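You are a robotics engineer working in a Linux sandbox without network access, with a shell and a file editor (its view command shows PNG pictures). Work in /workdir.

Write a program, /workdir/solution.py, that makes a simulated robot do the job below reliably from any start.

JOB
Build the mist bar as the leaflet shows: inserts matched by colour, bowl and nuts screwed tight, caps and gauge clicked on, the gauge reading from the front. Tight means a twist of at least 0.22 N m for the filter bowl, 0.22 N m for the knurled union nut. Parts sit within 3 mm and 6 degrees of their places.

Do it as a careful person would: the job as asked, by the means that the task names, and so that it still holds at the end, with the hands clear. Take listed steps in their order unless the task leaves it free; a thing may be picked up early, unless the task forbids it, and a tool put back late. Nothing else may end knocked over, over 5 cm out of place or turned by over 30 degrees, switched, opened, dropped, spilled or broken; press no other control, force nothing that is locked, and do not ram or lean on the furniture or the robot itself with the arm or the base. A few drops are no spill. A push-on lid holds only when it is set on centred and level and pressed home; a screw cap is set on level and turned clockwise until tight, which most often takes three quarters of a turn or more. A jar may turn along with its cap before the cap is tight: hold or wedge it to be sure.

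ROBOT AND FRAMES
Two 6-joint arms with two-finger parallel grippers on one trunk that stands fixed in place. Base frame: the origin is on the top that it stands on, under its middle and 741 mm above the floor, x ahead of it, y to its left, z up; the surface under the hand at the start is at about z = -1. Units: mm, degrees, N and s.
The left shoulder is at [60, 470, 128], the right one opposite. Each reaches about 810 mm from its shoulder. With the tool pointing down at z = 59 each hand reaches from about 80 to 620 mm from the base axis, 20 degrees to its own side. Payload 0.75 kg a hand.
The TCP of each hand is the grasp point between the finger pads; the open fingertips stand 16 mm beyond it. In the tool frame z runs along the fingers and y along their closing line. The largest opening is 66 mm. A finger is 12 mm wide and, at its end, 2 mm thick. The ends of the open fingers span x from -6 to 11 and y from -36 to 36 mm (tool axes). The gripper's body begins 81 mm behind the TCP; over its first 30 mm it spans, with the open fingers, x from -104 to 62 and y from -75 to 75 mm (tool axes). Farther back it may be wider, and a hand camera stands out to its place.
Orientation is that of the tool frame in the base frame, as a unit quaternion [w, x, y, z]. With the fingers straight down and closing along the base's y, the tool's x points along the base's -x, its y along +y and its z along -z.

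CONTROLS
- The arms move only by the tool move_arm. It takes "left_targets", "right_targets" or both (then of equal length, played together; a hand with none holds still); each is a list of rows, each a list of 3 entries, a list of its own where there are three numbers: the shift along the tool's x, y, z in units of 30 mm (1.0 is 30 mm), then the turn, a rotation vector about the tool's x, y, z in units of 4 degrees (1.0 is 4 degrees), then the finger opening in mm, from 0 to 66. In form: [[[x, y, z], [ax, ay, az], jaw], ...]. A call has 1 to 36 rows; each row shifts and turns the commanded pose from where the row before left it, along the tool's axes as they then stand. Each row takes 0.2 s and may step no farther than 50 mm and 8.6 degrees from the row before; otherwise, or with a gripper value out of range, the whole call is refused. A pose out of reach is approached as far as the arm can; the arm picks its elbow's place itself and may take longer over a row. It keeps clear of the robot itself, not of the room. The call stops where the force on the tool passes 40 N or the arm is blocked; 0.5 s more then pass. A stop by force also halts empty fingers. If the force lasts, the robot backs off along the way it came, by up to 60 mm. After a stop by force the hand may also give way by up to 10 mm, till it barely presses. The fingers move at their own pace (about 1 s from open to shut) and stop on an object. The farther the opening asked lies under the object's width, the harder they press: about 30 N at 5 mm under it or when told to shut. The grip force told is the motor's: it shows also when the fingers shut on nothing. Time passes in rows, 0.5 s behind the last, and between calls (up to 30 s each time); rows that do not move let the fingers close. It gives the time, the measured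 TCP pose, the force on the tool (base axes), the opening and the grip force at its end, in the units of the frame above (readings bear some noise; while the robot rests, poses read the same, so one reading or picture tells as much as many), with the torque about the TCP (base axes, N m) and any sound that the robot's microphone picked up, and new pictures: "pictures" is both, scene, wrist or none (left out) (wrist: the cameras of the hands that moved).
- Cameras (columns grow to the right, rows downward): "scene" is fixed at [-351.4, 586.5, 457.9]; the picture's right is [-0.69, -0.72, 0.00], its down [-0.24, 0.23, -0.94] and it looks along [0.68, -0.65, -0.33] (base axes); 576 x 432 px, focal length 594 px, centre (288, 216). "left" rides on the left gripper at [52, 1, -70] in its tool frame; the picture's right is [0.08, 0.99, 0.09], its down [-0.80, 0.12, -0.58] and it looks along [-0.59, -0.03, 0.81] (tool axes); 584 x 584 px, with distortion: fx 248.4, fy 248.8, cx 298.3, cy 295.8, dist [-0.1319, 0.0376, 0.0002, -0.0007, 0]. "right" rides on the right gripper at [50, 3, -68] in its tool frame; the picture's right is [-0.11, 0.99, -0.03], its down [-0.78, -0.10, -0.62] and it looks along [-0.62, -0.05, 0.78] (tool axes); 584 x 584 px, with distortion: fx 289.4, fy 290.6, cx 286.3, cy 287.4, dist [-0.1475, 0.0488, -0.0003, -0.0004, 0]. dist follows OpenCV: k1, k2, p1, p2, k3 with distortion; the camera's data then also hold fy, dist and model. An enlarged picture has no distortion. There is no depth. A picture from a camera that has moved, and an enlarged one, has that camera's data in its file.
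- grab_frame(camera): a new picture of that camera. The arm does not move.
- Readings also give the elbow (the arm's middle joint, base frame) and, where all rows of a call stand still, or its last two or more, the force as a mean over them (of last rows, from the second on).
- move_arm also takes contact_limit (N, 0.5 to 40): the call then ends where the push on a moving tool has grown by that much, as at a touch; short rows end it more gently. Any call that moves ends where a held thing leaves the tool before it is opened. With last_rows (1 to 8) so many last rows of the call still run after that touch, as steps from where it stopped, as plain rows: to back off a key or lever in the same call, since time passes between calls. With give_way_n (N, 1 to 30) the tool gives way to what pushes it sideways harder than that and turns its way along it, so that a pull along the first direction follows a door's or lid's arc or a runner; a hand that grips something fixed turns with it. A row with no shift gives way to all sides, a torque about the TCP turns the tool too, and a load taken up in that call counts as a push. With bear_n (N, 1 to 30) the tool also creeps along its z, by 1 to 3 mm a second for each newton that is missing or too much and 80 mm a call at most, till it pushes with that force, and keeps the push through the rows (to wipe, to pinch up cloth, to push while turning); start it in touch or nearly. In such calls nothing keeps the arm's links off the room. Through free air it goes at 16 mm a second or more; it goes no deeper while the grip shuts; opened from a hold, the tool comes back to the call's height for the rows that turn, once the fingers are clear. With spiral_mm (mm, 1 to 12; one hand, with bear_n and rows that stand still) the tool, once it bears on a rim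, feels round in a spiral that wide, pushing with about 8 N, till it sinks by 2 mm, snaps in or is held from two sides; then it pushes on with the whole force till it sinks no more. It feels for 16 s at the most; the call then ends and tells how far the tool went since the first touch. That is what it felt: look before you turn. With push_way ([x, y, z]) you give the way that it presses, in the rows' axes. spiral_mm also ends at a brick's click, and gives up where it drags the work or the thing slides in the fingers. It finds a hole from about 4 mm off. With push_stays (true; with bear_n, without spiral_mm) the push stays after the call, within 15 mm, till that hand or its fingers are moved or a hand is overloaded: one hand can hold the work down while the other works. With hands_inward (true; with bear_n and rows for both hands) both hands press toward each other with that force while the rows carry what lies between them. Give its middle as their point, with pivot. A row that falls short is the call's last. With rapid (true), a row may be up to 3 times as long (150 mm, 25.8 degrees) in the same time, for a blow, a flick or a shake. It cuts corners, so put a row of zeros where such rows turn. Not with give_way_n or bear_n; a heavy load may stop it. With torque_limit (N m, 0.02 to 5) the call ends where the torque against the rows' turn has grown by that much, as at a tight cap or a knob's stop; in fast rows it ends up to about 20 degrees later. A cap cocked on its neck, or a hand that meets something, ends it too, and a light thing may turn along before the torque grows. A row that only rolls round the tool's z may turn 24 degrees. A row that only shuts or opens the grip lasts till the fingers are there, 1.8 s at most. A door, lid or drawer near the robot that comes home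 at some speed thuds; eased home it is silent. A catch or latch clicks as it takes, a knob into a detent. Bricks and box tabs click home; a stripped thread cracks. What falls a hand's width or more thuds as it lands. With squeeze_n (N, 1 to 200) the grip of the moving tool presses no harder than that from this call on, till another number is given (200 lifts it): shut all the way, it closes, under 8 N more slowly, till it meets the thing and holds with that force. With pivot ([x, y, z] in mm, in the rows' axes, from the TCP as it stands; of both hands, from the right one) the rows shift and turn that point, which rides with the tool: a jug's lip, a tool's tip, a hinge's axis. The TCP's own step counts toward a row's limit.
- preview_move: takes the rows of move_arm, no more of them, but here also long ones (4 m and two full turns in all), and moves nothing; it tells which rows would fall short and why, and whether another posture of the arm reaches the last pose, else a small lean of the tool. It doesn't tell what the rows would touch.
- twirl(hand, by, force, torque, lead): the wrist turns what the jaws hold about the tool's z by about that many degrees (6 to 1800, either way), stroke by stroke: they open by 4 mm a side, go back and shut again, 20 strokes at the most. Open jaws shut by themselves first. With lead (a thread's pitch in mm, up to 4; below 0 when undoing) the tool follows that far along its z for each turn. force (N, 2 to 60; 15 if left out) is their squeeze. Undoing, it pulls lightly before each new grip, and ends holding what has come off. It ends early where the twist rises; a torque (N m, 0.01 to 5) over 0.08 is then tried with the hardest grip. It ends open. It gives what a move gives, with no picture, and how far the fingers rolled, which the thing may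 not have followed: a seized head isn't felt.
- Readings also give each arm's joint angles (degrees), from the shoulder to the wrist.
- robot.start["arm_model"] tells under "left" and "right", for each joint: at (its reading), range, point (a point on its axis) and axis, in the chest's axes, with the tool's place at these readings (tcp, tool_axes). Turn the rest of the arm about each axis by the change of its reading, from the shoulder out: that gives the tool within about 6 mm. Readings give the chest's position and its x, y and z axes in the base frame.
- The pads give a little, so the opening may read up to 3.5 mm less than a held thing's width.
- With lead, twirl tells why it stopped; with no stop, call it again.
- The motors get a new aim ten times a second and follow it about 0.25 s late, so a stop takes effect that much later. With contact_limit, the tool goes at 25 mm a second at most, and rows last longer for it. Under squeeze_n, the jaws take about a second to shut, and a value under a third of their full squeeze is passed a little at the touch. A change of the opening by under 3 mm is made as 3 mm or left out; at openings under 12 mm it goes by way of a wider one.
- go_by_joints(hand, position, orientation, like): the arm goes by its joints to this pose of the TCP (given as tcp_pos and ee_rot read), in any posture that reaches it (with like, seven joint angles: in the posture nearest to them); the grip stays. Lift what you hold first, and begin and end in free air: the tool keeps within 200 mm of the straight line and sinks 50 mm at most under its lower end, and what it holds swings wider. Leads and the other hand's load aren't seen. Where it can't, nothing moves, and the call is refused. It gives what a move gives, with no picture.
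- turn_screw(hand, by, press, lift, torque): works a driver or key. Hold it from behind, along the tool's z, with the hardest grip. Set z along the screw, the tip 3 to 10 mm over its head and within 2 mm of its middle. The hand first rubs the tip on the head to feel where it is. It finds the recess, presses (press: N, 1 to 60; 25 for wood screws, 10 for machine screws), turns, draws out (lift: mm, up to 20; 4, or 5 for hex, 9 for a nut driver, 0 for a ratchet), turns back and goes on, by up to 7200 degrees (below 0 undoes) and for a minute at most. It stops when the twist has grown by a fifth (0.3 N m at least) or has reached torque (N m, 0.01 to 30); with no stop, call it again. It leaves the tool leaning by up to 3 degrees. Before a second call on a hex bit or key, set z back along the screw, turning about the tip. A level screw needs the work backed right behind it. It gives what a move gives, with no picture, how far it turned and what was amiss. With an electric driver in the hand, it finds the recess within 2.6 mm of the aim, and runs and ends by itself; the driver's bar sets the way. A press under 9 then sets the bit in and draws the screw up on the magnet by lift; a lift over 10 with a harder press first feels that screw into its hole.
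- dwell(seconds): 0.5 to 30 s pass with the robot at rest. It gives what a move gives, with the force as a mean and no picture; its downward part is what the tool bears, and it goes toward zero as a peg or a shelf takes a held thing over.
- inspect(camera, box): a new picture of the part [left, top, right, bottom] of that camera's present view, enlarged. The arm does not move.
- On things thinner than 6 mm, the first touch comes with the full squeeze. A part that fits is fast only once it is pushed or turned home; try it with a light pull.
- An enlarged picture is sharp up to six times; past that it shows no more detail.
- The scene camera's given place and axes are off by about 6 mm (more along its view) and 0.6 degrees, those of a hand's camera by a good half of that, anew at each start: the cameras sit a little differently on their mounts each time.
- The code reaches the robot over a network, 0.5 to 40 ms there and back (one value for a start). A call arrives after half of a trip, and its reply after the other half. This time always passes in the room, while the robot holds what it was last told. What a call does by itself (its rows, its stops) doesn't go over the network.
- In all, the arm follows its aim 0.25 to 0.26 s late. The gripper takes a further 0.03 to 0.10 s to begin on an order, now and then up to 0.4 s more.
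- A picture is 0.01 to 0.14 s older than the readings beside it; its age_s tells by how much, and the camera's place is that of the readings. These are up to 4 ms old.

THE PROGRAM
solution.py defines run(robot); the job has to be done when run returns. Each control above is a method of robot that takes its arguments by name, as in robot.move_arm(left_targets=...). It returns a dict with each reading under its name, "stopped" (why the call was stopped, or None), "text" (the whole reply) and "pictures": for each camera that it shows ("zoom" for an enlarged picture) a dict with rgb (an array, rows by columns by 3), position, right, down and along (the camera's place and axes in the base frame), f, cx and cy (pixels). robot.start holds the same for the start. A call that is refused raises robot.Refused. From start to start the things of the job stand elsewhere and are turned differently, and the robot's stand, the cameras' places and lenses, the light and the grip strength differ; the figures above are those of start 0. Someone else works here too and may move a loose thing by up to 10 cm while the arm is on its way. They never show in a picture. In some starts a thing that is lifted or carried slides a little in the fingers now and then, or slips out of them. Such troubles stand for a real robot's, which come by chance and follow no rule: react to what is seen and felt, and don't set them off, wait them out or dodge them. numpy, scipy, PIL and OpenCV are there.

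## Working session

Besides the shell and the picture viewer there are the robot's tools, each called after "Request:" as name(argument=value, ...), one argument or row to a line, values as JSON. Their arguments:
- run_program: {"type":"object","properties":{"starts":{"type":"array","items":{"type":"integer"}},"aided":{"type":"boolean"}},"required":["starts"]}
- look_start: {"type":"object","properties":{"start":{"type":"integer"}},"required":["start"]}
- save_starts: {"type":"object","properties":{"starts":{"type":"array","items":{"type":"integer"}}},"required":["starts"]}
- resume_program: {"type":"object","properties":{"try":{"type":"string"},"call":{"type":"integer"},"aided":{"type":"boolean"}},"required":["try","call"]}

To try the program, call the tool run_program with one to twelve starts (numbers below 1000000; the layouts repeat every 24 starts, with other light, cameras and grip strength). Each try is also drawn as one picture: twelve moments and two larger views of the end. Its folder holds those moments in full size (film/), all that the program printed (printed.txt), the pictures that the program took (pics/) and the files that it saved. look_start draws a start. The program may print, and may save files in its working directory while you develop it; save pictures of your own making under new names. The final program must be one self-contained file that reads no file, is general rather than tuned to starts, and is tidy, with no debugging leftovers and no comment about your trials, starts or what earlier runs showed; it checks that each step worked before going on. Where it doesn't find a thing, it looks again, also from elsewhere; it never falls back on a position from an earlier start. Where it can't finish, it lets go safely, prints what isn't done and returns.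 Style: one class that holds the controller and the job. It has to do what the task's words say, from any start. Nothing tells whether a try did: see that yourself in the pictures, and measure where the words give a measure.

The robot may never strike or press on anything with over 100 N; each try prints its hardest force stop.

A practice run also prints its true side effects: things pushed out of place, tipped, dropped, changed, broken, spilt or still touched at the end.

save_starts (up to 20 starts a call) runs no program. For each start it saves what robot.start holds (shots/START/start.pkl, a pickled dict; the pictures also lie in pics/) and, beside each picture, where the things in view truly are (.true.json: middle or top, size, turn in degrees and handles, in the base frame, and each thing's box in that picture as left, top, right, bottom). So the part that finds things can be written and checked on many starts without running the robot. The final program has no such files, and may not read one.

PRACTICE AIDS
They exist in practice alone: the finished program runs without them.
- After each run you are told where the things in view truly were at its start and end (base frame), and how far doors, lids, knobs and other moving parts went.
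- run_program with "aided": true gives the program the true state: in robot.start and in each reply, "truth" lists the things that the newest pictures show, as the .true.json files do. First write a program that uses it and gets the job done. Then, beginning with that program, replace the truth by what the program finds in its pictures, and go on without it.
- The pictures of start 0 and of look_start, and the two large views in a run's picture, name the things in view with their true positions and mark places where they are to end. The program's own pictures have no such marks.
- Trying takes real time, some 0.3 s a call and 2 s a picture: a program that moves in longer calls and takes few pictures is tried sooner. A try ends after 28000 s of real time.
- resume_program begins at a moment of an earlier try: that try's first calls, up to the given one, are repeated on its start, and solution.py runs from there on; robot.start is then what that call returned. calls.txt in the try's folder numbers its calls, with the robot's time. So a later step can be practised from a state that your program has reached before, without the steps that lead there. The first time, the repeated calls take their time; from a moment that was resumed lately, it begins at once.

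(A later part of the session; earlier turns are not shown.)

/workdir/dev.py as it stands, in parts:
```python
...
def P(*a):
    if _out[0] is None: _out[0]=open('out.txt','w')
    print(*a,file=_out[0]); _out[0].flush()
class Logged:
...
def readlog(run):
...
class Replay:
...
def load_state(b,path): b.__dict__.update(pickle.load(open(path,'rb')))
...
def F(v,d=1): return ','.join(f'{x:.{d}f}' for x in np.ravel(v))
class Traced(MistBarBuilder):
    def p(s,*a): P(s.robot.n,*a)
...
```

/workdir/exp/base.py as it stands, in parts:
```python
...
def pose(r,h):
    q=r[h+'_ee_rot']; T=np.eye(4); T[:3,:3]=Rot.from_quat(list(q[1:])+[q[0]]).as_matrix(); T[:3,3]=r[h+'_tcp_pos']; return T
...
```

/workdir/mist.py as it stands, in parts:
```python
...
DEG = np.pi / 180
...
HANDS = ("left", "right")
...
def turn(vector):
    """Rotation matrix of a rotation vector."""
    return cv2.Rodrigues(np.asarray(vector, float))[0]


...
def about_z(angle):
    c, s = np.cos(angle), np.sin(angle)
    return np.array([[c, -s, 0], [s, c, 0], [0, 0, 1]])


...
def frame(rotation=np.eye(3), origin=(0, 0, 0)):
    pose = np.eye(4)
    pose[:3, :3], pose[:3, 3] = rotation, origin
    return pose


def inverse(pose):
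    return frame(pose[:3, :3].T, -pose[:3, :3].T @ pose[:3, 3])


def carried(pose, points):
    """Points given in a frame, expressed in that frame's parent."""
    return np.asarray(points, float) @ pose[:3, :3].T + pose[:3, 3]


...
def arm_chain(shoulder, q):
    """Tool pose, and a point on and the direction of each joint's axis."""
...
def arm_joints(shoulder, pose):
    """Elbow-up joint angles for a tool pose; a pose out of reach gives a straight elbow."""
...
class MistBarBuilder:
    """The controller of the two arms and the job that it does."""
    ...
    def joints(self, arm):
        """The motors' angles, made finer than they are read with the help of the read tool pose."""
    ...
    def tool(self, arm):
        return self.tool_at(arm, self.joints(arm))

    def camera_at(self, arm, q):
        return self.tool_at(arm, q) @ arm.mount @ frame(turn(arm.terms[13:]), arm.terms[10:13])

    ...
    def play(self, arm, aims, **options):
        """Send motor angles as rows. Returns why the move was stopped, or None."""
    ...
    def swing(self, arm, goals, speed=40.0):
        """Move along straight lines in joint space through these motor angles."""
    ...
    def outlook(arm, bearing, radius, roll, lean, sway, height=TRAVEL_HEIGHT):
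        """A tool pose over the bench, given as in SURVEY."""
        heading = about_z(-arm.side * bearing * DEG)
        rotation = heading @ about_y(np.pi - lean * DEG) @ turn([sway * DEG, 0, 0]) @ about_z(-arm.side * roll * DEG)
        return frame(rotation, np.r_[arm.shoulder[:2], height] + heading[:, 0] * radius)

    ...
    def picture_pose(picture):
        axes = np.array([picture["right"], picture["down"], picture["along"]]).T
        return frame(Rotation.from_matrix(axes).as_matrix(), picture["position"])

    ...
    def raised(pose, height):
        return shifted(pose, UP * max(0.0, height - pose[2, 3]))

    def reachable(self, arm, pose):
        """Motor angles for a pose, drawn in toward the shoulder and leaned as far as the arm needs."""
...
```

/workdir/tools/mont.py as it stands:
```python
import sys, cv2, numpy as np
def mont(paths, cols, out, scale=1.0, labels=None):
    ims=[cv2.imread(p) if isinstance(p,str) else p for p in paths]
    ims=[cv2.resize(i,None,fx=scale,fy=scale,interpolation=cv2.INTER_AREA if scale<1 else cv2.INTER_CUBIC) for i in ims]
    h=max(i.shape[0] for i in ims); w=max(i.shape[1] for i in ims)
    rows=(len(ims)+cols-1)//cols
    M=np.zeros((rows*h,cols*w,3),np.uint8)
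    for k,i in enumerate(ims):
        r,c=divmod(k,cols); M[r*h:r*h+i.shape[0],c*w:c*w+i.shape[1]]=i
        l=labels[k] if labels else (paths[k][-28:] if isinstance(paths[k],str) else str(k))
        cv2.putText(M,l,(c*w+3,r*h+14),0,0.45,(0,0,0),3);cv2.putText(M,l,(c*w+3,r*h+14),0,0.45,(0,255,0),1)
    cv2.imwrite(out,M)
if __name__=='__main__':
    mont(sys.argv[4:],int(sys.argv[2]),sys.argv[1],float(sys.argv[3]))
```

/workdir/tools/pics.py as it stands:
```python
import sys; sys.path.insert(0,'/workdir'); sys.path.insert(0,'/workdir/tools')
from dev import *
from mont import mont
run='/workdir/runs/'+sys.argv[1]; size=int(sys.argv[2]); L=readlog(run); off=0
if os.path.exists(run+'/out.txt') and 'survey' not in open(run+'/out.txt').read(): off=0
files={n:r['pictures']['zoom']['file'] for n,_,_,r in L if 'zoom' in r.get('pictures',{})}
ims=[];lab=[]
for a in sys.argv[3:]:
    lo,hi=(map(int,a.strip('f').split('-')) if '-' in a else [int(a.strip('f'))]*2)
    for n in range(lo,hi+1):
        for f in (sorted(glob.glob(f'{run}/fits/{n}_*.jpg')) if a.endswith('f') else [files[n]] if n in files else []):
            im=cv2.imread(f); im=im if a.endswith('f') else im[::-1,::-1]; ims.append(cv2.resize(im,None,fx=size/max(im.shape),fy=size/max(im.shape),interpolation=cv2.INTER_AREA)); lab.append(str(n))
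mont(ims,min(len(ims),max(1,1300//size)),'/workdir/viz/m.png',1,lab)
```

View /workdir/viz/m.png

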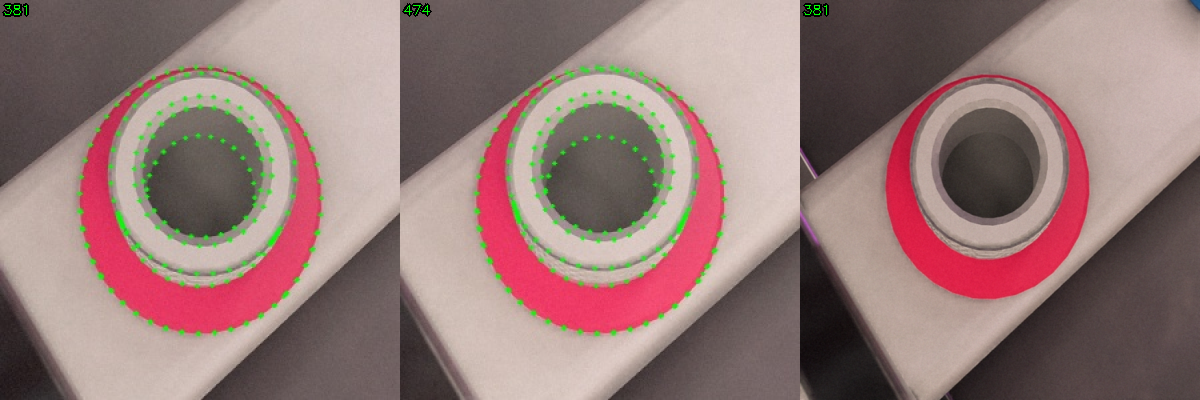

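```bash
cd /workdir && cat > /tmp/a.py <<'E'
import sys; sys.path.insert(0,'/workdir')
from dev import *
for run in sorted(glob.glob('runs/034_*')):
    L=readlog(run); D=[]; b=MistBarBuilder(Replay(run)); last=None
    for i,(n,name,kw,r) in enumerate(L):
        if 'clock' in r: last=r
        if name=='inspect' and n>60:
            h=kw['camera']; a=b.arms[h]; p=r['pictures']['zoom']
            T=b.picture_pose(p)@inverse(a.mount)
            d=np.linalg.norm(T[:3,3]-last[h+'_tcp_pos'])
            D.append((round(float(d),2),n,p.get('age_s')))
    print(run,len(D),sorted(D)[::-1][:6])
L=readlog('runs/034_start1')
for n in (380,381,382,383,473,474,475):
    r=L[n][3]
    if 'clock' in r: print(n,L[n][1],r['clock'],r['left_tcp_pos'],r['left_joint angles'],r['left_force'],len(L[n][2]['left_targets']))
    else: print(n,r['pictures']['zoom']['position'],r['pictures']['zoom']['along'],r['pictures']['zoom']['age_s'])
print(np.array([np.r_[a[0],a[1]] for a in L[380][2]['left_targets']]))
E
python /tmp/a.py
```

```text
runs/034_start1 93 [(0.89, 711, 0.022), (0.86, 342, 0.021), (0.81, 825, 0.023), (0.73, 145, 0.03), (0.72, 770, 0.029), (0.72, 756, 0.046)]
runs/034_start12 147 [(2.11, 412, 0.038), (0.86, 411, 0.051), (0.78, 1127, 0.03), (0.71, 184, 0.032), (0.65, 1109, 0.027), (0.63, 778, 0.023)]
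runs/034_start13 159 [(0.74, 726, 0.026), (0.7, 1172, 0.055), (0.7, 279, 0.033), (0.65, 1139, 0.042), (0.64, 728, 0.03), (0.59, 535, 0.032)]
runs/034_start14 273 [(0.74, 1182, 0.043), (0.7, 1459, 0.019), (0.7, 341, 0.039), (0.67, 1303, 0.03), (0.67, 511, 0.014), (0.64, 320, 0.023)]
runs/034_start3 189 [(0.89, 184, 0.042), (0.83, 260, 0.04), (0.77, 479, 0.028), (0.74, 454, 0.041), (0.74, 346, 0.037), (0.74, 325, 0.035)]
runs/034_start8 123 [(0.87, 413, 0.02), (0.74, 148, 0.036), (0.71, 489, 0.027), (0.69, 773, 0.022), (0.64, 195, 0.047), (0.63, 701, 0.03)]
380 move_arm 592.6 [437.0, 33.9, 130.7] [48.7, 54.6, 0.0, 20.5, 1.3, 102.8, 2.7] [-8.4, 11.4, -3.4] 11
381 [393.7  74.2 201.8] [ 0.43 -0.41 -0.81] 0.036
382 [393.7  74.2 201.8] [ 0.43 -0.41 -0.81] 0.036
383 move_arm 594.4 [413.9, 50.9, 95.4] [49.3, 42.6, 0.0, 49.9, 1.5, 87.0, 3.5] [12.0, -12.5, 2.7] 5
473 move_arm 677.7 [428.1, 38.1, 135.8] [48.9, 50.7, 0.0, 27.1, 1.8, 101.0, 3.3] [-11.9, 13.3, -4.1] 5
474 [385.9  77.9 207.6] [ 0.42 -0.4  -0.82] 0.036
475 [385.9  77.9 207.7] [ 0.42 -0.4  -0.81] 0.032
[[-0.04 -0.01 -0.48 -0.    0.05  0.01]
 [-0.02 -0.02 -1.21 -0.    0.13  0.01]
 [-0.68 -0.6  -0.35  0.03  0.07  0.46]
 [-0.8  -0.8  -0.05  0.04  0.05  0.59]
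 [-0.69 -0.84  0.01  0.04  0.05  0.59]
 [-0.58 -0.87  0.08  0.04  0.05  0.6 ]
 [-0.47 -0.89  0.14  0.03  0.05  0.6 ]
 [-0.36 -0.87  0.22  0.03  0.05  0.58]
 [-0.34  0.    0.64  0.    0.   -0.  ]
 [-0.15  0.    0.33  0.    0.   -0.  ]
 [ 0.    0.    0.    0.    0.    0.  ]]
```

```bash
cd /workdir && cat > /tmp/a.py <<'E'
import sys; sys.path.insert(0,'/workdir')
from dev import *
run='runs/034_start1'
L=readlog(run); b=MistBarBuilder(Replay(run)); load_state(b,run+'/s368.pkl'); a=b.arms['left']
print(a.terms[:10]/DEG,a.terms[10:13],a.terms[13:]/DEG)
print([k.pose[:3,3] for k in b.necks])
for n in (340,380,473,529,577,609,655):
    b.reading=L[n][3]; q=b.joints(a); p=L[n+1][3]['pictures']['zoom']
    T=b.picture_pose(p)@inverse(a.mount); q2=arm_joints(a.shoulder,T)
    print(n,q/DEG,q2/DEG,b.camera_at(a,q)[:3,3],b.camera_at(a,q2)[:3,3],b.reading['left_force'])
print(L[381][3]['pictures']['zoom'])
print(L[380][3]['text'])
E
python /tmp/a.py
```

```text
[ 0.14  0.09  0.1   1.46  1.72 -2.5   0.06 -0.03 -0.13 -0.03] [ 2.17  1.49 -1.56] [-0.03  0.22  0.06]
[array([ 416.94, -138.34,   -5.22]), array([414.62, -66.14,  -4.57]), array([412.73,  -1.23,  -5.59]), array([410.22,  64.12,  -4.57]), array([408.02, 128.98,  -4.57])]
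340 [-53.18  49.3   32.82  -0.91  86.49   2.44] [-53.14  49.63  32.22  -1.08  86.89   2.4 ] [376.32  46.73 186.46] [376.55  46.43 186.35] [3.2, -2.2, 2.8]
380 [-48.73  54.62  20.48  -1.26 102.76  -2.79] [-48.69  55.34  19.01  -1.44 103.65  -2.84] [394.01  79.65 204.4 ] [394.18  79.49 204.88] [-8.4, 11.4, -3.4]
473 [-48.93  50.71  27.08  -1.83 100.96  -3.35] [-48.89  50.96  26.58  -1.92 101.3   -3.42] [386.31  83.3  210.47] [386.49  83.24 210.67] [-11.9, 13.3, -4.1]
529 [-44.38  36.91  53.89  -1.31  87.51   0.59] [-44.32  37.11  53.58  -1.48  87.74   0.55] [394.28 138.3  202.4 ] [394.66 138.05 202.38] [4.4, -3.5, 3.2]
577 [-53.61  48.48  26.18  -0.88  92.58   2.08] [-53.58  48.94  25.24  -1.02  93.18   1.99] [368.86  49.61 227.66] [368.96  49.3  228.04] [-2.5, 5.2, -1.1]
609 [-61.11  42.08  43.82  18.61  95.44  86.94] [-61.16  42.26  43.44  18.67  95.92  86.97] [398.86  54.9  233.86] [398.43  54.78 234.27] [8.9, -16.4, 3.9]
655 [-44.71  35.66  49.21  -0.5   92.4    1.18] [-44.68  35.8   48.86  -0.63  92.71   1.13] [391.54 140.37 237.35] [391.66 140.21 237.97] [-7.7, 8.1, -5.4]
{'position': array([393.7,  74.2, 201.8]), 'right': array([ 0.63,  0.77, -0.06]), 'down': array([ 0.65, -0.48,  0.59]), 'along': array([ 0.43, -0.41, -0.81]), 'f': 1289.7, 'cx': 293.3, 'cy': 948.1, 'age_s': 0.036, 'file': 'runs/034_start1/pics/423_zoom.png'}
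clock: 592.6
left_tcp_pos: [437.0, 33.9, 130.7]
left_ee_rot: [0.012, 0.392, 0.92, -0.017]
left_force: [-8.4, 11.4, -3.4]
left_wrist_torque: [-0.11, -0.22, -0.01]
left_opening: 11.5
left_gripper_force: 20.5
left_joint angles: [48.7, 54.6, 0.0, 20.5, 1.3, 102.8, 2.7]
left_elbow: [244.2, 260.0, 252.9]
right_tcp_pos: [318.0, -477.1, 335.5]
right_ee_rot: [-0.006, -0.013, 1.0, 0.016]
right_force: [7.0, 0.0, 4.1]
right_wrist_torque: [0.01, -0.24, 0.05]
right_opening: 65.8
right_gripper_force: 0.1
right_joint angles: [-3.0, -15.1, 0.0, 85.3, 1.9, 110.8, -3.8]
right_elbow: [39.0, -469.0, 433.0]
left joints allow a turn about the tool's z of: [170.0, -170.0]
chest position: [-0.1, -0.3, 128.1]
chest axes: [[1.0, 0.0, 0.0], [0.0, 1.0, 0.0], [0.0, 0.0, 1.0]]
```

```bash
cd /workdir && cat > /tmp/a.py <<'E'
import sys; sys.path.insert(0,'/workdir')
from dev import *
import matplotlib; matplotlib.use('Agg'); import matplotlib.pyplot as plt
E
python /tmp/a.py; cat > /tmp/a.py <<'E'
import sys; sys.path.insert(0,'/workdir')
from dev import *
for run in sorted(glob.glob('runs/034_*')):
    L=readlog(run); b=MistBarBuilder(Replay(run)); first=min(int(os.path.basename(f)[1:-4]) for f in glob.glob(run+'/s*.pkl')); load_state(b,f'{run}/s{first}.pkl')
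    o=[]
    for l in open(run+'/out.txt'):
        w=l.split()
        if w[1]=='neck' and w[2]!='riser' or w[1]=='fitted' and w[2] in('insert',):
            n=int(w[0]); at=np.array(w[-1].split(','),float); k=min(b.necks,key=lambda k:np.linalg.norm(k.pose[:2,3]-at[:2]))
            a=b.arms[L[n][2]['camera']]; m=n
            while 'clock' not in L[m][3]: m-=1
            b.reading=L[m][3]; q=b.joints(a); T=b.tool(a); W=about_z(q[0]); d=(at-k.pose[:3,3])@W; lean=T[:3,2]@W/DEG
            o.append((a.name[0],round(lean[0],1),f'{a.name[0]} {n} lean {lean[0]:.1f},{lean[1]:.1f} el{q[2]/DEG:.0f} roll{q[5]/DEG:.0f} d {d[0]:.1f},{d[1]:.1f}'))
    print(run); print(' | '.join(x[2] for x in sorted(o)))
E
python /tmp/a.py
```

```text
runs/034_start1
l 610 lean -3.5,19.5 el44 roll87 d 1.0,0.3 | l 514 lean -2.0,-0.4 el48 roll-4 d -0.1,0.0 | l 474 lean -0.6,-0.4 el27 roll-3 d 0.4,0.1 | l 458 lean -0.4,-0.6 el50 roll-4 d -0.3,-0.2 | l 530 lean -0.2,0.1 el54 roll1 d -0.2,0.1 | l 381 lean 0.3,0.2 el20 roll-3 d 2.4,1.2 | l 562 lean 0.3,-0.1 el71 roll1 d -0.3,0.4 | l 656 lean 0.9,1.0 el49 roll1 d -0.5,0.1 | l 341 lean 9.5,0.6 el33 roll2 d 0.5,-0.0 | l 368 lean 9.6,-0.3 el44 roll2 d -0.1,0.1 | l 578 lean 10.8,0.6 el26 roll2 d 1.4,-0.2 | l 704 lean 12.2,15.0 el54 roll134 d 1.7,-0.1 | r 233 lean 0.1,-0.5 el41 roll4 d -0.7,-0.6 | r 76 lean 1.0,-1.1 el56 roll-2 d -0.6,-0.7 | r 168 lean 1.2,-0.5 el51 roll4 d -0.4,-0.4
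runs/034_start12
l 359 lean -1.2,-0.1 el83 roll1 d 0.2,-0.0 | l 324 lean -0.9,0.5 el63 roll-2 d 0.3,-0.1 | l 295 lean -0.5,0.8 el43 roll-1 d 0.3,-0.2 | l 389 lean -0.5,0.2 el98 roll5 d -0.7,0.3 | l 336 lean -0.3,0.5 el70 roll1 d -0.0,0.0 | l 493 lean -0.1,0.3 el84 roll4 d -0.5,0.2 | l 944 lean 0.1,0.5 el22 roll-2 d 0.5,-0.2 | l 369 lean 0.2,0.5 el87 roll4 d -0.5,0.3 | l 1040 lean 0.3,0.8 el80 roll-5 d -0.4,0.3 | l 522 lean 0.3,0.2 el28 roll-11 d 0.4,-0.4 | l 646 lean 0.5,0.2 el61 roll1 d -0.3,0.1 | l 411 lean 0.7,0.6 el36 roll-1 d 0.6,-0.2 | l 1008 lean 1.0,0.6 el68 roll57 d -0.7,0.6 | l 761 lean 1.1,0.4 el79 roll-5 d -0.2,0.1 | r 211 lean 0.1,-0.3 el102 roll-3 d 0.2,0.5 | r 94 lean 0.3,-0.1 el110 roll-0 d -0.2,0.3 | r 1108 lean 0.4,0.1 el96 roll50 d 0.6,0.6 | r 145 lean 1.1,0.8 el106 roll-5 d -0.3,0.3 | r 450 lean 1.3,0.7 el48 roll2 d 0.1,-0.1
runs/034_start13
l 246 lean -0.5,1.6 el87 roll2 d -0.6,-0.0 | l 175 lean -0.2,0.5 el91 roll3 d -0.4,0.2 | l 90 lean 0.4,0.6 el96 roll-3 d -0.3,0.3 | l 1174 lean 1.5,0.8 el80 roll6 d 0.1,-0.0 | r 339 lean -0.7,0.9 el27 roll-3 d 0.1,-0.1 | r 436 lean -0.6,0.0 el79 roll-4 d -0.4,0.4 | r 464 lean -0.5,0.1 el98 roll-5 d -0.8,-0.2 | r 400 lean -0.4,0.3 el56 roll-3 d 0.1,0.0 | r 782 lean -0.3,-0.4 el54 roll6 d -0.7,0.2 | r 632 lean 0.0,-0.1 el83 roll-5 d -0.6,0.1 | r 1062 lean 0.1,-0.1 el57 roll-22 d 0.3,-0.4 | r 895 lean 0.1,-0.3 el78 roll4 d -0.4,0.1 | r 1120 lean 0.3,0.1 el79 roll-4 d -0.1,-0.1 | r 510 lean 0.5,-0.9 el21 roll-3 d 0.3,0.1 | r 664 lean 0.5,-0.2 el54 roll134 d 0.9,-0.2 | r 1006 lean 0.7,-0.2 el46 roll-99 d 0.9,-1.3 | r 447 lean 0.7,0.2 el86 roll-4 d -0.9,-0.1 | r 550 lean 0.9,-0.3 el61 roll-3 d -0.1,-0.3 | r 375 lean 1.0,-0.3 el31 roll-3 d 0.1,-0.1 | r 411 lean 1.0,0.0 el66 roll-4 d -0.4,0.1
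runs/034_start14
l 195 lean -18.0,9.3 el67 roll28 d 0.6,-0.4 | l 400 lean -1.0,0.1 el48 roll3 d -0.3,0.3 | l 1152 lean -0.4,-0.4 el75 roll26 d 0.1,-0.2 | l 142 lean 0.2,-0.4 el91 roll4 d 0.5,-0.2 | l 84 lean 0.4,0.4 el93 roll-2 d 0.6,-0.2 | r 310 lean -1.0,0.4 el46 roll3 d -1.4,0.1 | r 341 lean -1.0,0.3 el72 roll0 d -0.7,-0.1 | r 384 lean -0.8,-0.1 el90 roll-4 d -0.7,-0.1 | r 287 lean -0.5,0.5 el30 roll2 d -1.5,-0.1 | r 1063 lean -0.3,-0.3 el43 roll-1 d -1.9,-0.4 | r 1099 lean -0.2,0.1 el69 roll6 d -2.1,0.4 | r 850 lean -0.2,-0.4 el68 roll5 d -1.3,0.4 | r 353 lean -0.1,0.0 el77 roll-4 d -1.0,-0.3 | r 489 lean -0.0,-1.1 el75 roll-3 d -1.0,-0.1 | r 655 lean 0.3,0.1 el41 roll9 d -1.6,-0.1 | r 322 lean 0.6,0.6 el55 roll-1 d -1.5,0.0 | r 984 lean 0.6,0.1 el51 roll150 d 0.3,-0.2 | r 445 lean 0.7,-0.6 el49 roll-0 d -1.4,0.1 | r 523 lean 1.0,0.0 el51 roll161 d -0.9,-0.4
runs/034_start3
l 78 lean 0.8,0.2 el67 roll2 d -1.4,0.6
runs/034_start8
l 225 lean -0.9,1.6 el94 roll-6 d -0.3,0.1 | l 459 lean 0.1,0.7 el63 roll-4 d -1.3,0.5 | l 150 lean 0.6,-1.1 el99 roll-4 d -1.0,0.6 | l 88 lean 1.3,0.8 el102 roll-2 d -0.9,1.1 | r 379 lean -1.3,0.4 el52 roll2 d 0.1,-0.1 | r 324 lean -1.1,-0.0 el27 roll1 d 0.4,-0.3 | r 443 lean -0.7,-0.4 el94 roll-2 d -0.5,-0.2 | r 411 lean -0.4,0.1 el77 roll-0 d -0.5,0.0 | r 422 lean -0.3,-0.5 el84 roll-1 d -0.8,-0.0 | r 538 lean -0.1,-0.9 el80 roll-2 d -0.8,0.1 | r 677 lean 0.0,-0.7 el51 roll0 d 0.9,-0.0 | r 393 lean 0.1,-0.3 el63 roll-0 d -0.2,-0.1 | r 504 lean 0.3,0.2 el58 roll0 d 0.3,-0.0 | r 358 lean 0.5,-0.3 el30 roll2 d 0.3,-0.2 | r 574 lean 0.9,-0.6 el55 roll150 d 0.5,-0.5Traceback (most recent call last):
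  File "/tmp/a.py", line 3, in <module>
    import matplotlib; matplotlib.use('Agg'); import matplotlib.pyplot as plt
    ^^^^^^^^^^^^^^^^^
ModuleNotFoundError: No module named 'matplotlib'
```

```bash
cd /workdir && python tools/pics.py 034_start1 300 702f 705f 711f 725f 741f 756f 770f 778f
```

```text
(no output)
```

View /workdir/viz/m.png

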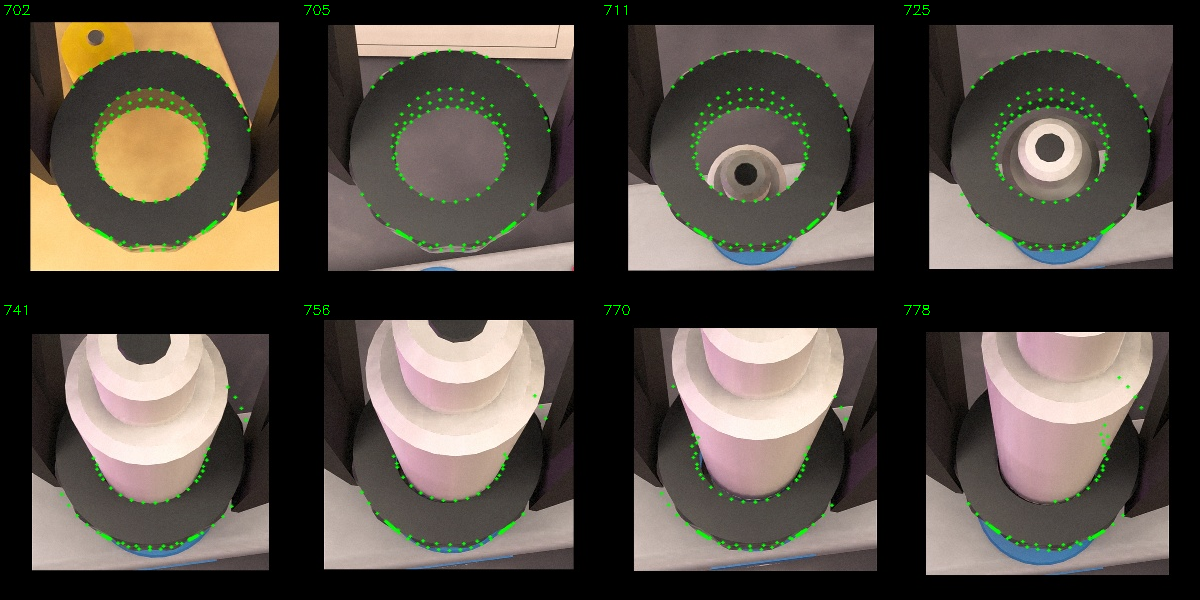

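```bash
cd /workdir && awk '$1>=666 && $1<=790' runs/034_start8/out.txt | grep -v confirm | cut -c1-150 | head -30; python tools/pics.py 034_start8 260 676-712f
```

```text
666 STEP nut 3 791s
666   plan right 0  1s
668   locate nut 0.48 d 2.1,0.1,-1.7 r 0.0,0.0 at 269.2,-347.9,7.1
668   locate nut 0.22 d 3.4,0.3,-5.0 r 0.0,0.0 at 267.9,-348.5,30.9
673   shut -0.8 25.9
675   grip nut 0.53 d -0.0,0.5,0.3 r -0.2,-0.0 at 268.5,-347.2,51.2
677   neck port 0.34 d -0.6,0.0,-0.1 r 0.0,0.0 at 210.5,-21.7,-1.9
677   neck riser 0.44 d 0.0,0.0,-0.0 r -0.1,0.0 at 210.3,-22.0,65.4
678   grip nut 0.52 d -0.6,0.1,0.3 r 0.1,-0.3 at 224.4,9.0,160.2
683   grip nut 0.48 d -0.2,0.6,-0.1 r -0.4,-0.2 at 210.4,-22.4,141.3
692   press 11.7/-2 11.2/3 7.2/1 6.3/5 6.2/4 1.2/4 -2.8/4 -3.0/-3 xy -0.3,-0.3
695   grip nut 0.48 d 0.3,0.4,-0.5 r -0.4,0.4 at 210.0,-21.5,115.2
698   press 11.3/4 4.3/4 -2.5/2 -2.9/3 xy 0.0,0.7
701   grip nut 0.42 d -0.1,0.6,-0.4 r -0.6,1.1 at 209.5,-21.4,70.6
708   press 11.4/-1 4.5/3 2.9/10 2.8/11 2.5/9 2.5/4 xy -0.4,0.9
712   fitted nut 0.18 d 0.8,2.6,-0.8 r -0.4,-0.7 at 207.4,-20.4,62.8
712 SETBACK RuntimeError("the nut isn't on its seat")
713 STEP nut 3 844s
732 stock 1 missing ['nut'] []
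744 stock 1 missing ['nut'] []
771 stock 1 missing ['nut'] []
779 stock 1 missing [] ['nut 179,-35,7 t101']
779 SETBACK RuntimeError('no hand can take the nut where it is')
779 STEP nut 3 955s
779 SETBACK RuntimeError('no hand can take the nut where it is')
779 STEP nut 3 982s
779 SETBACK RuntimeError('no hand can take the nut where it is')
779 END 6 1010s clock 1071.6
```

View /workdir/viz/m.png

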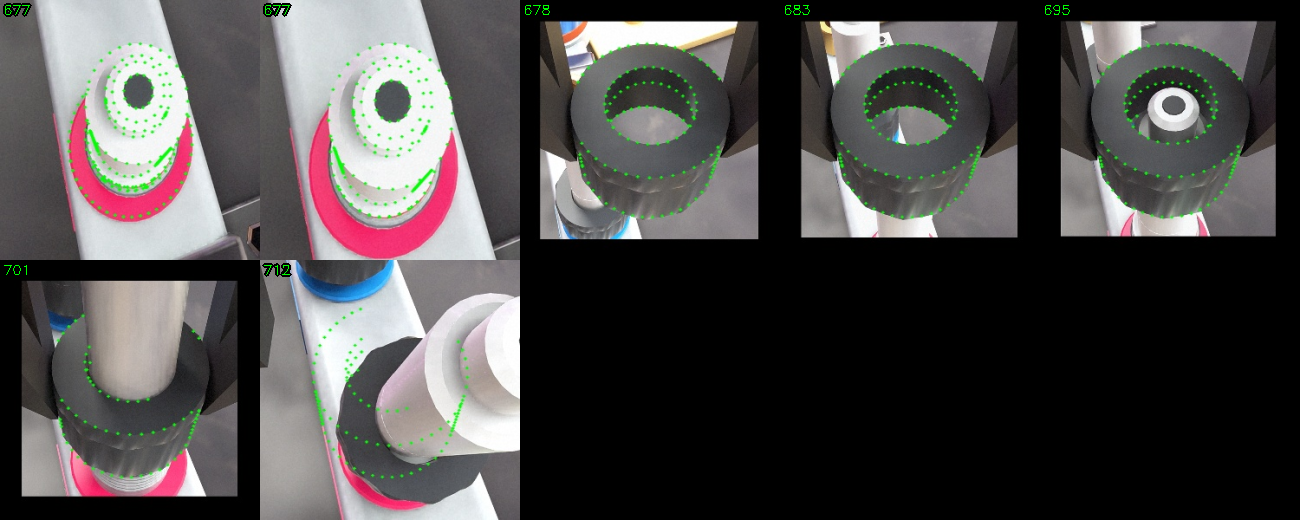

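```bash
cd /workdir && cat > tools/calls.py <<'E'
"""calls.py run a-b : true tool pose per call"""
import sys; sys.path.insert(0,'/workdir')
from dev import *
run='/workdir/runs/'+sys.argv[1]; lo,hi=map(int,sys.argv[2].split('-'))
L=readlog(run); b=MistBarBuilder.__new__(MistBarBuilder); load_state(b,run+'/end.pkl')
for n,name,kw,r in L:
    if lo<=n<=hi and 'clock' in r and name=='move_arm':
        h='left' if 'left_targets' in kw else 'right'; a=b.arms[h]; b.reading=r; T=b.tool(a); rows=kw[h+'_targets']
        print(n,h[0],len(rows),'cmd',F(T[:3,:3]@np.sum([x[0] for x in rows],0)*30),'jaw',round(rows[-1][2],1),'| tip',F(carried(T,(3,0,12))),'lean',F(T[:2,2]/DEG),'F',F(r[h+'_force'],0),'o',r[h+'_opening'],r[h+'_gripper_force'],r.get('heard') or '',(r.get('stopped') or '')[:60])
E
python tools/calls.py 034_start8 698-713; ls runs/034_start8 runs/034_start8/film | head -60
```

```text
698 r 3 cmd -0.2,0.6,4.1 jaw 0.0 | tip 210.6,-21.2,111.3 lean 0.1,0.5 F 3,6,3 o 30.7 26.0  
699 r 7 cmd -1.5,-0.8,-37.7 jaw 0.0 | tip 210.4,-20.6,84.2 lean 0.2,0.7 F 2,2,4 o 30.7 26.0  
700 r 1 cmd 0.1,-1.3,-2.4 jaw 0.0 | tip 210.4,-21.5,80.7 lean 0.1,0.3 F 1,-1,3 o 30.7 25.1  
702 r 1 cmd 0.9,2.4,15.9 jaw 0.0 | tip 211.1,-21.4,79.4 lean 0.8,0.3 F 4,11,-0 o 30.7 25.9  
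703 r 1 cmd -0.3,0.1,2.4 jaw 0.0 | tip 211.1,-21.1,81.2 lean 1.0,1.0 F 3,12,-1 o 30.7 26.3  
704 r 2 cmd -1.4,-1.9,-18.3 jaw 0.0 | tip 210.5,-22.4,74.3 lean 1.0,1.2 F 2,6,3 o 30.7 26.4  
705 r 2 cmd -0.2,0.3,-6.9 jaw 0.0 | tip 210.5,-20.7,72.7 lean 1.1,1.7 F 2,5,10 o 30.7 25.9  
706 r 2 cmd 0.1,-0.3,-1.6 jaw 0.0 | tip 210.5,-20.6,72.6 lean 1.1,1.7 F 0,3,11 o 30.6 26.3  
707 r 2 cmd -0.4,-1.4,-3.7 jaw 0.0 | tip 210.4,-20.4,72.3 lean 1.1,1.9 F -2,1,9 o 30.7 25.8  
708 r 3 cmd 0.5,3.6,14.2 jaw 0.0 | tip 210.5,-20.4,72.3 lean 1.1,1.9 F 1,3,4 o 30.6 25.4  
709 r 3 cmd 0.0,0.0,0.0 jaw 39.6 | tip 210.7,-20.5,72.3 lean 1.2,1.9 F 2,4,1 o 39.6 0.0  
710 r 6 cmd 1.6,2.0,35.9 jaw 39.6 | tip 209.8,-21.4,96.5 lean 1.0,1.8 F 1,0,-5 o 39.6 0.1  
711 r 3 cmd 0.0,0.0,0.0 jaw 47.4 | tip 209.3,-21.6,98.4 lean 0.9,1.7 F -0,-2,-5 o 47.6 0.0  
713 r 10 cmd 2.2,1.0,60.7 jaw 47.4 | tip 208.9,-21.6,156.8 lean 0.9,1.6 F -1,-1,-5 o 47.6 0.0  
runs/034_start8:
calls.txt
end.pkl
film
film.png
fits
log.pkl
out.txt
pics
printed.txt
s137.pkl
s182.pkl
s310.pkl
s348.pkl
s379.pkl
s411.pkl
s443.pkl
s489.pkl
s527.pkl
s559.pkl
s666.pkl
s71.pkl
s713.pkl
s779.pkl
solution.py

runs/034_start8/film:
00_0s.png
01_39s.png
02_79s.png
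03_122s.png
04_182s.png
05_252s.png
06_328s.png
07_459s.png
08_635s.png
09_781s.png
10_919s.png
11_1072s.png
```

```bash
cd /workdir && cat > tools/ident.py <<'E'
import sys; sys.path.insert(0,'/workdir')
from dev import *
def series(run):
    L=readlog(run); b=MistBarBuilder(Replay(run)); S={h:[] for h in HANDS}
    C={h:arm_chain(b.arms[h].shoulder,b.arms[h].aim)[0] for h in HANDS}
    for n,name,kw,r in L[1:]:
        if name!='move_arm' or 'clock' not in r: continue
        h='left' if 'left_targets' in kw else 'right'; a=b.arms[h]; b.reading=r; rows=kw[h+'_targets']; path=[]
        for s,t,j in rows:
            C[h]=C[h]@frame(turn(np.array(t)*4*DEG),np.array(s)*30); path.append(arm_joints(a.shoulder,C[h]))
        q=b.joints(a); reset='commanded pose is now' in r['text']
        S[h].append(dict(n=n,q=q/DEG,path=np.array(path)/DEG,reset=reset,F=r[h+'_force'],T=r[h+'_wrist_torque'],text=r['text'],clock=r['clock'],sh=a.shoulder))
        if reset: C[h]=arm_chain(a.shoulder,q)[0]
    return S
if __name__=='__main__':
    S=series('/workdir/runs/'+sys.argv[1]); lo,hi=map(int,sys.argv[2].split('-'))
    for h in HANDS:
        print(h,'resets',[s['n'] for s in S[h] if s['reset']])
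        for p,s in zip(S[h],S[h][1:]):
            if lo<=s['n']<=hi: print(s['n'],f"{len(s['path']):2d}",' | '.join(f"{s['path'][-1][j]-p['path'][-1][j]:6.2f}{s['q'][j]-p['q'][j]:6.2f}{s['q'][j]-s['path'][-1][j]:6.2f}" for j in range(5)))
E
python tools/ident.py 034_start8 85-135
```

```text
left resets [300]
85  8  -0.06  0.07  0.16 |  -5.22 -5.39  0.50 |  -4.08 -3.48  1.06 |  -0.06  0.06 -0.65 |   9.46  8.95 -0.55
87  9 -22.79-22.83  0.12 |  11.73 10.08 -1.16 | -20.92-22.29 -0.31 |   0.19  0.84 -0.01 |   9.84 10.84  0.45
90  5   0.73  0.30 -0.31 |  -6.31 -4.56  0.59 |  10.37 10.73  0.05 |  -0.96 -0.61  0.34 |  -4.59 -5.28 -0.24
91  4   0.19  0.16 -0.33 |   2.69  0.84 -1.25 |   1.44  1.39  0.01 |  -0.37 -0.48  0.22 |  -2.57 -2.43 -0.10
93  1   0.08 -0.04 -0.46 |  -0.48 -0.01 -0.79 |  -0.45 -0.02  0.44 |   0.07  0.04  0.20 |   0.35  0.27 -0.18
94  1   0.11  0.17 -0.40 |   0.02 -0.03 -0.83 |  -0.17  0.05  0.66 |   0.01 -0.02  0.17 |   0.15  0.02 -0.31
95  1  -0.07  0.03 -0.29 |   0.27  0.02 -1.08 |  -0.22 -0.00  0.88 |  -0.01 -0.01  0.18 |   0.12  0.03 -0.39
96  1  -0.13  0.04 -0.12 |   0.14  0.03 -1.20 |  -0.22 -0.26  0.84 |  -0.02  0.02  0.22 |   0.09  0.05 -0.43
97  1  -0.10 -0.04 -0.06 |   0.13  0.25 -1.08 |  -0.01 -0.15  0.70 |  -0.03 -0.03  0.23 |   0.10  0.16 -0.37
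98  1  -0.04 -0.21 -0.24 |  -1.54 -0.07  0.39 |   0.31 -0.02  0.36 |  -0.04  0.03  0.30 |   0.02  0.27 -0.12
99  1   0.20 -0.01 -0.45 |  -0.08 -0.01  0.46 |   0.17  0.01  0.20 |  -0.04 -0.00  0.33 |  -0.35  0.00  0.24
100  1   0.15  0.12 -0.48 |  -0.07  0.04  0.58 |   0.06 -0.04  0.10 |  -0.03  0.05  0.41 |  -0.19 -0.35  0.07
101  1   0.03  0.04 -0.48 |  -0.15 -0.10  0.62 |   0.14  0.17  0.12 |  -0.06 -0.03  0.45 |   0.24 -0.09 -0.25
102  1   0.01  0.34 -0.15 |  -0.08 -0.03  0.67 |   0.02  0.04  0.14 |  -0.05 -0.48  0.03 |   0.12  0.03 -0.34
103  2  -0.45 -0.25  0.06 |   2.19  0.24 -1.28 |   0.20  0.04 -0.02 |   0.52  0.50  0.01 |  -0.90 -0.71 -0.15
104  2  -0.03 -0.08  0.00 |   0.09  0.10 -1.28 |   0.22  0.38  0.14 |  -0.04 -0.02  0.04 |  -0.12 -0.26 -0.29
105  2   0.00 -0.03 -0.03 |   0.19  0.13 -1.34 |   0.22  0.01 -0.07 |  -0.04 -0.06  0.01 |  -0.31 -0.00  0.01
106  2   0.02  0.00 -0.05 |  -0.02  0.00 -1.32 |   0.03  0.00 -0.10 |  -0.01  0.00  0.02 |   0.04  0.00 -0.03
107  2   0.02  0.01 -0.06 |   0.21  0.08 -1.45 |   0.17  0.01 -0.27 |   0.00 -0.02 -0.00 |   0.05 -0.03 -0.11
108  3   0.17 -0.02 -0.25 |  -0.98 -0.02 -0.49 |  -0.75 -0.08  0.40 |  -0.15  0.10  0.25 |  -0.03  0.29  0.21
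109  3   0.00 -0.01 -0.25 |   0.00  0.01 -0.48 |   0.00 -0.01  0.39 |   0.00 -0.00  0.25 |   0.00 -0.01  0.20
110  5   0.02 -0.01 -0.29 |  -2.25 -0.98  0.79 |  -2.19 -1.95  0.63 |   0.01  0.08  0.32 |   3.73  3.49 -0.03
111  3   0.00 -0.03 -0.31 |   0.00 -0.05  0.73 |   0.00 -0.07  0.56 |   0.00  0.04  0.36 |   0.00 -0.01 -0.04
113  5  -3.80 -3.57 -0.08 |  -0.11 -0.33  0.51 |  -0.27 -0.11  0.72 |  -0.01 -0.13  0.23 |   0.39  0.04 -0.39
114  3   0.00 -0.18 -0.26 |   0.00 -0.01  0.50 |   0.00  0.01  0.74 |   0.00  0.13  0.36 |   0.00  0.39 -0.00
115  4   0.15 -0.00 -0.41 |   2.47  0.80 -1.17 |   1.31  0.25 -0.32 |  -0.00 -0.05  0.31 |  -1.74 -1.41  0.33
116  1   0.08  0.19 -0.30 |   0.15  0.04 -1.28 |   0.46  0.84  0.05 |   0.12 -0.03  0.16 |  -0.12 -0.61 -0.16
117  2  -0.14  0.03 -0.12 |   0.23  0.33 -1.17 |   0.30  0.04 -0.20 |   0.10 -0.01  0.05 |  -0.65 -0.26  0.23
118  2  -0.05 -0.05 -0.12 |   0.18  0.15 -1.20 |   0.24  0.16 -0.28 |   0.03 -0.02 -0.00 |  -0.43 -0.34  0.32
119  2  -0.04  0.00 -0.08 |   0.13  0.04 -1.29 |   0.19  0.25 -0.22 |   0.04  0.03 -0.01 |  -0.33 -0.36  0.29
120  2  -0.04  0.00 -0.04 |   0.14  0.01 -1.42 |   0.12  0.04 -0.31 |   0.03  0.00 -0.04 |  -0.24 -0.10  0.43
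121  2  -0.04 -0.22 -0.22 |   0.39  0.08 -1.74 |   0.20  0.19 -0.32 |   0.05  0.34  0.25 |   0.01 -0.43 -0.01
122  2   0.05  0.01 -0.26 |   0.16  0.01 -1.89 |   0.09  0.03 -0.38 |  -0.11  0.01  0.36 |  -0.13 -0.07  0.05
123  2   0.05  0.01 -0.30 |   0.41 -0.01 -2.30 |   0.18  0.07 -0.49 |  -0.09  0.01  0.46 |   0.10  0.02 -0.02
124  2   0.04 -0.03 -0.37 |   0.43  0.20 -2.53 |   0.17 -0.03 -0.69 |  -0.09  0.00  0.55 |   0.05 -0.05 -0.11
125  2   0.05 -0.01 -0.43 |   0.10  0.01 -2.63 |   0.09  0.01 -0.78 |  -0.11 -0.01  0.66 |  -0.16 -0.01  0.04
126  2   0.06  0.31 -0.18 |   0.37  0.61 -2.39 |   0.21  0.03 -0.95 |  -0.09 -0.43  0.32 |   0.02 -0.04 -0.02
127  2  -0.07  0.00 -0.11 |   0.24  0.27 -2.37 |   0.50  0.23 -1.22 |   0.06 -0.04  0.23 |  -0.95 -0.48  0.45
128  2  -0.07  0.02 -0.03 |   0.14  0.01 -2.49 |   0.40  0.80 -0.82 |   0.07 -0.02  0.14 |  -0.76 -1.27 -0.07
129  2  -0.07  0.00  0.04 |   0.38  0.02 -2.85 |   0.33  0.39 -0.76 |   0.08  0.04  0.09 |  -0.74 -0.68 -0.01
130  2  -0.07 -0.02  0.10 |   0.27  0.50 -2.63 |   0.06  0.09 -0.73 |   0.07  0.02  0.04 |  -0.26 -0.34 -0.10
131  2  -0.07 -0.20 -0.03 |   0.10  0.19 -2.54 |   0.05  0.02 -0.77 |   0.06  0.33  0.32 |  -0.18 -0.06  0.01
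132  2   0.01  0.00 -0.05 |   0.06  0.00 -2.60 |   0.08  0.00 -0.85 |  -0.07  0.00  0.39 |  -0.22  0.00  0.23
133  2   0.01  0.04 -0.02 |   0.34  0.03 -2.92 |   0.22  0.01 -1.06 |  -0.06 -0.10  0.35 |  -0.08 -0.05  0.27
134  3   0.22 -0.03 -0.27 |  -2.63 -0.07 -0.35 |  -1.14 -0.02  0.05 |   0.21  0.13  0.27 |   0.29  0.09  0.06
135  6  -0.02 -0.07 -0.32 |  -3.52 -2.19  0.98 |  -3.27 -2.66  0.66 |  -0.01  0.01  0.29 |   5.89  5.58 -0.25
right resets [650]
```

```bash
cd /workdir
cat > solution.py <<'E'
from dev import *
def run(robot):
    b=MistBarBuilder(Logged(robot)); a=b.arms['right']
    b.swing(a,[b.reachable(a,b.raised(b.tool(a),335)),b.reachable(a,b.outlook(a,0,430,0,0,0,height=200))])
    for wig in (0,1):
        for j in (0,3,4,2):
            q0=b.joints(a); a0=a.aim.copy(); o=[]
            for k in list(range(1,11))+list(range(9,-7,-1)):
                aim=a0.copy(); aim[j]+=k*0.07*DEG; w=aim.copy(); w[5]+=3*DEG
                b.play(a,[w,aim] if wig else [aim]); d=(b.joints(a)-q0)/DEG; o.append(d)
            o=np.array(o)
            P('wig',wig,'joint',j)
            for i in range(5):
                if np.ptp(o[:,i])>.07: P('  ',i,' '.join(f'{x*100:.0f}' for x in o[:,i]))
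E
```

```text
(no output)
```

Request:
run_program(
  starts=[8],
  aided=true,
)

```text
start 8: the program crashed; ended at 0 s after 0 calls; force stops 0; side effects: none; picture: runs/035_start8/film.png
truly, at the start (base frame, mm): filter seal middle [299.0, 279.0, 22.0], turned -73.0 degrees; filter screen middle [22.0, 155.0, 28.0], turned -39.0 degrees; flow insert middle [171.0, -364.0, 22.0], turned 145.0 degrees; riser tube middle [384.0, 32.0, 33.0], turned -137.0 degrees; flow insert middle [135.0, -251.0, 22.0], turned -126.0 degrees; riser tube middle [100.0, -89.0, 33.0], turned 147.0 degrees; flow insert middle [162.0, -304.0, 22.0], turned 117.0 degrees; riser tube middle [394.0, -327.0, 33.0], turned -133.0 degrees; filter bowl middle [440.0, 415.0, 22.0], turned 109.0 degrees; pressure gauge middle [388.0, 201.0, 35.0], turned 74.0 degrees; knurled union nut middle [281.0, -233.0, 17.0], turned 166.0 degrees; mist cap middle [199.0, -237.0, 18.0], turned -116.0 degrees; knurled union nut middle [267.0, -290.0, 17.0], turned -74.0 degrees; mist cap middle [225.0, -294.0, 18.0], turned -27.0 degrees; knurled union nut middle [280.0, -349.0, 17.0], turned -82.0 degrees; mist cap middle [218.0, -360.0, 18.0], turned -26.0 degrees
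truly, at the end (base frame, mm): filter seal middle [299.0, 279.0, 22.0], turned -73.0 degrees; filter screen middle [22.0, 155.0, 28.0], turned -39.0 degrees; flow insert middle [171.0, -364.0, 22.0], turned 145.0 degrees; riser tube middle [384.0, 32.0, 33.0], turned -137.0 degrees; flow insert middle [135.0, -251.0, 22.0], turned -126.0 degrees; riser tube middle [100.0, -89.0, 33.0], turned 147.0 degrees; flow insert middle [162.0, -304.0, 22.0], turned 117.0 degrees; riser tube middle [394.0, -327.0, 33.0], turned -133.0 degrees; filter bowl middle [440.0, 415.0, 22.0], turned 109.0 degrees; pressure gauge middle [388.0, 201.0, 35.0], turned 74.0 degrees; knurled union nut middle [281.0, -233.0, 17.0], turned 166.0 degrees; mist cap middle [199.0, -237.0, 18.0], turned -116.0 degrees; knurled union nut middle [267.0, -290.0, 17.0], turned -74.0 degrees; mist cap middle [225.0, -294.0, 18.0], turned -27.0 degrees; knurled union nut middle [280.0, -349.0, 17.0], turned -82.0 degrees; mist cap middle [218.0, -360.0, 18.0], turned -26.0 degrees
Traceback (most recent call last):
  File "solution.py", line 1, in <module>
    from dev import *
ModuleNotFoundError: No module named 'dev'
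```

```bash
cd /workdir && cat runs/035_start8/out.txt
```

```text
cat: runs/035_start8/out.txt: No such file or directory
```

```bash
cd /workdir && cat runs/034_start8/solution.py; sed -i "1i import sys; sys.path.insert(0,'/workdir')" solution.py
```

```text
import sys; sys.path.insert(0,'/workdir')
from dev import *
def run(robot): go(robot,patience=4)
```

Request:
run_program(
  starts=[8],
  aided=true,
)

```text
start 8: the program ran to its end; ended at 173 s after 209 calls; force stops 0; side effects: none; picture: runs/036_start8/film.png
truly, at the start (base frame, mm): filter seal middle [299.0, 279.0, 22.0], turned -73.0 degrees; filter screen middle [22.0, 155.0, 28.0], turned -39.0 degrees; flow insert middle [171.0, -364.0, 22.0], turned 145.0 degrees; riser tube middle [384.0, 32.0, 33.0], turned -137.0 degrees; flow insert middle [135.0, -251.0, 22.0], turned -126.0 degrees; riser tube middle [100.0, -89.0, 33.0], turned 147.0 degrees; flow insert middle [162.0, -304.0, 22.0], turned 117.0 degrees; riser tube middle [394.0, -327.0, 33.0], turned -133.0 degrees; filter bowl middle [440.0, 415.0, 22.0], turned 109.0 degrees; pressure gauge middle [388.0, 201.0, 35.0], turned 74.0 degrees; knurled union nut middle [281.0, -233.0, 17.0], turned 166.0 degrees; mist cap middle [199.0, -237.0, 18.0], turned -116.0 degrees; knurled union nut middle [267.0, -290.0, 17.0], turned -74.0 degrees; mist cap middle [225.0, -294.0, 18.0], turned -27.0 degrees; knurled union nut middle [280.0, -349.0, 17.0], turned -82.0 degrees; mist cap middle [218.0, -360.0, 18.0], turned -26.0 degrees
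truly, at the end (base frame, mm): filter seal middle [299.0, 279.0, 22.0], turned -73.0 degrees; filter screen middle [22.0, 155.0, 28.0], turned -39.0 degrees; flow insert middle [171.0, -364.0, 22.0], turned 145.0 degrees; riser tube middle [384.0, 32.0, 33.0], turned -137.0 degrees; flow insert middle [135.0, -251.0, 22.0], turned -126.0 degrees; riser tube middle [100.0, -89.0, 33.0], turned 147.0 degrees; flow insert middle [162.0, -304.0, 22.0], turned 117.0 degrees; riser tube middle [394.0, -327.0, 33.0], turned -133.0 degrees; filter bowl middle [440.0, 415.0, 22.0], turned 109.0 degrees; pressure gauge middle [388.0, 201.0, 35.0], turned 74.0 degrees; knurled union nut middle [281.0, -233.0, 17.0], turned 166.0 degrees; mist cap middle [199.0, -237.0, 18.0], turned -116.0 degrees; knurled union nut middle [267.0, -290.0, 17.0], turned -74.0 degrees; mist cap middle [225.0, -294.0, 18.0], turned -27.0 degrees; knurled union nut middle [280.0, -349.0, 17.0], turned -82.0 degrees; mist cap middle [218.0, -360.0, 18.0], turned -26.0 degrees
```

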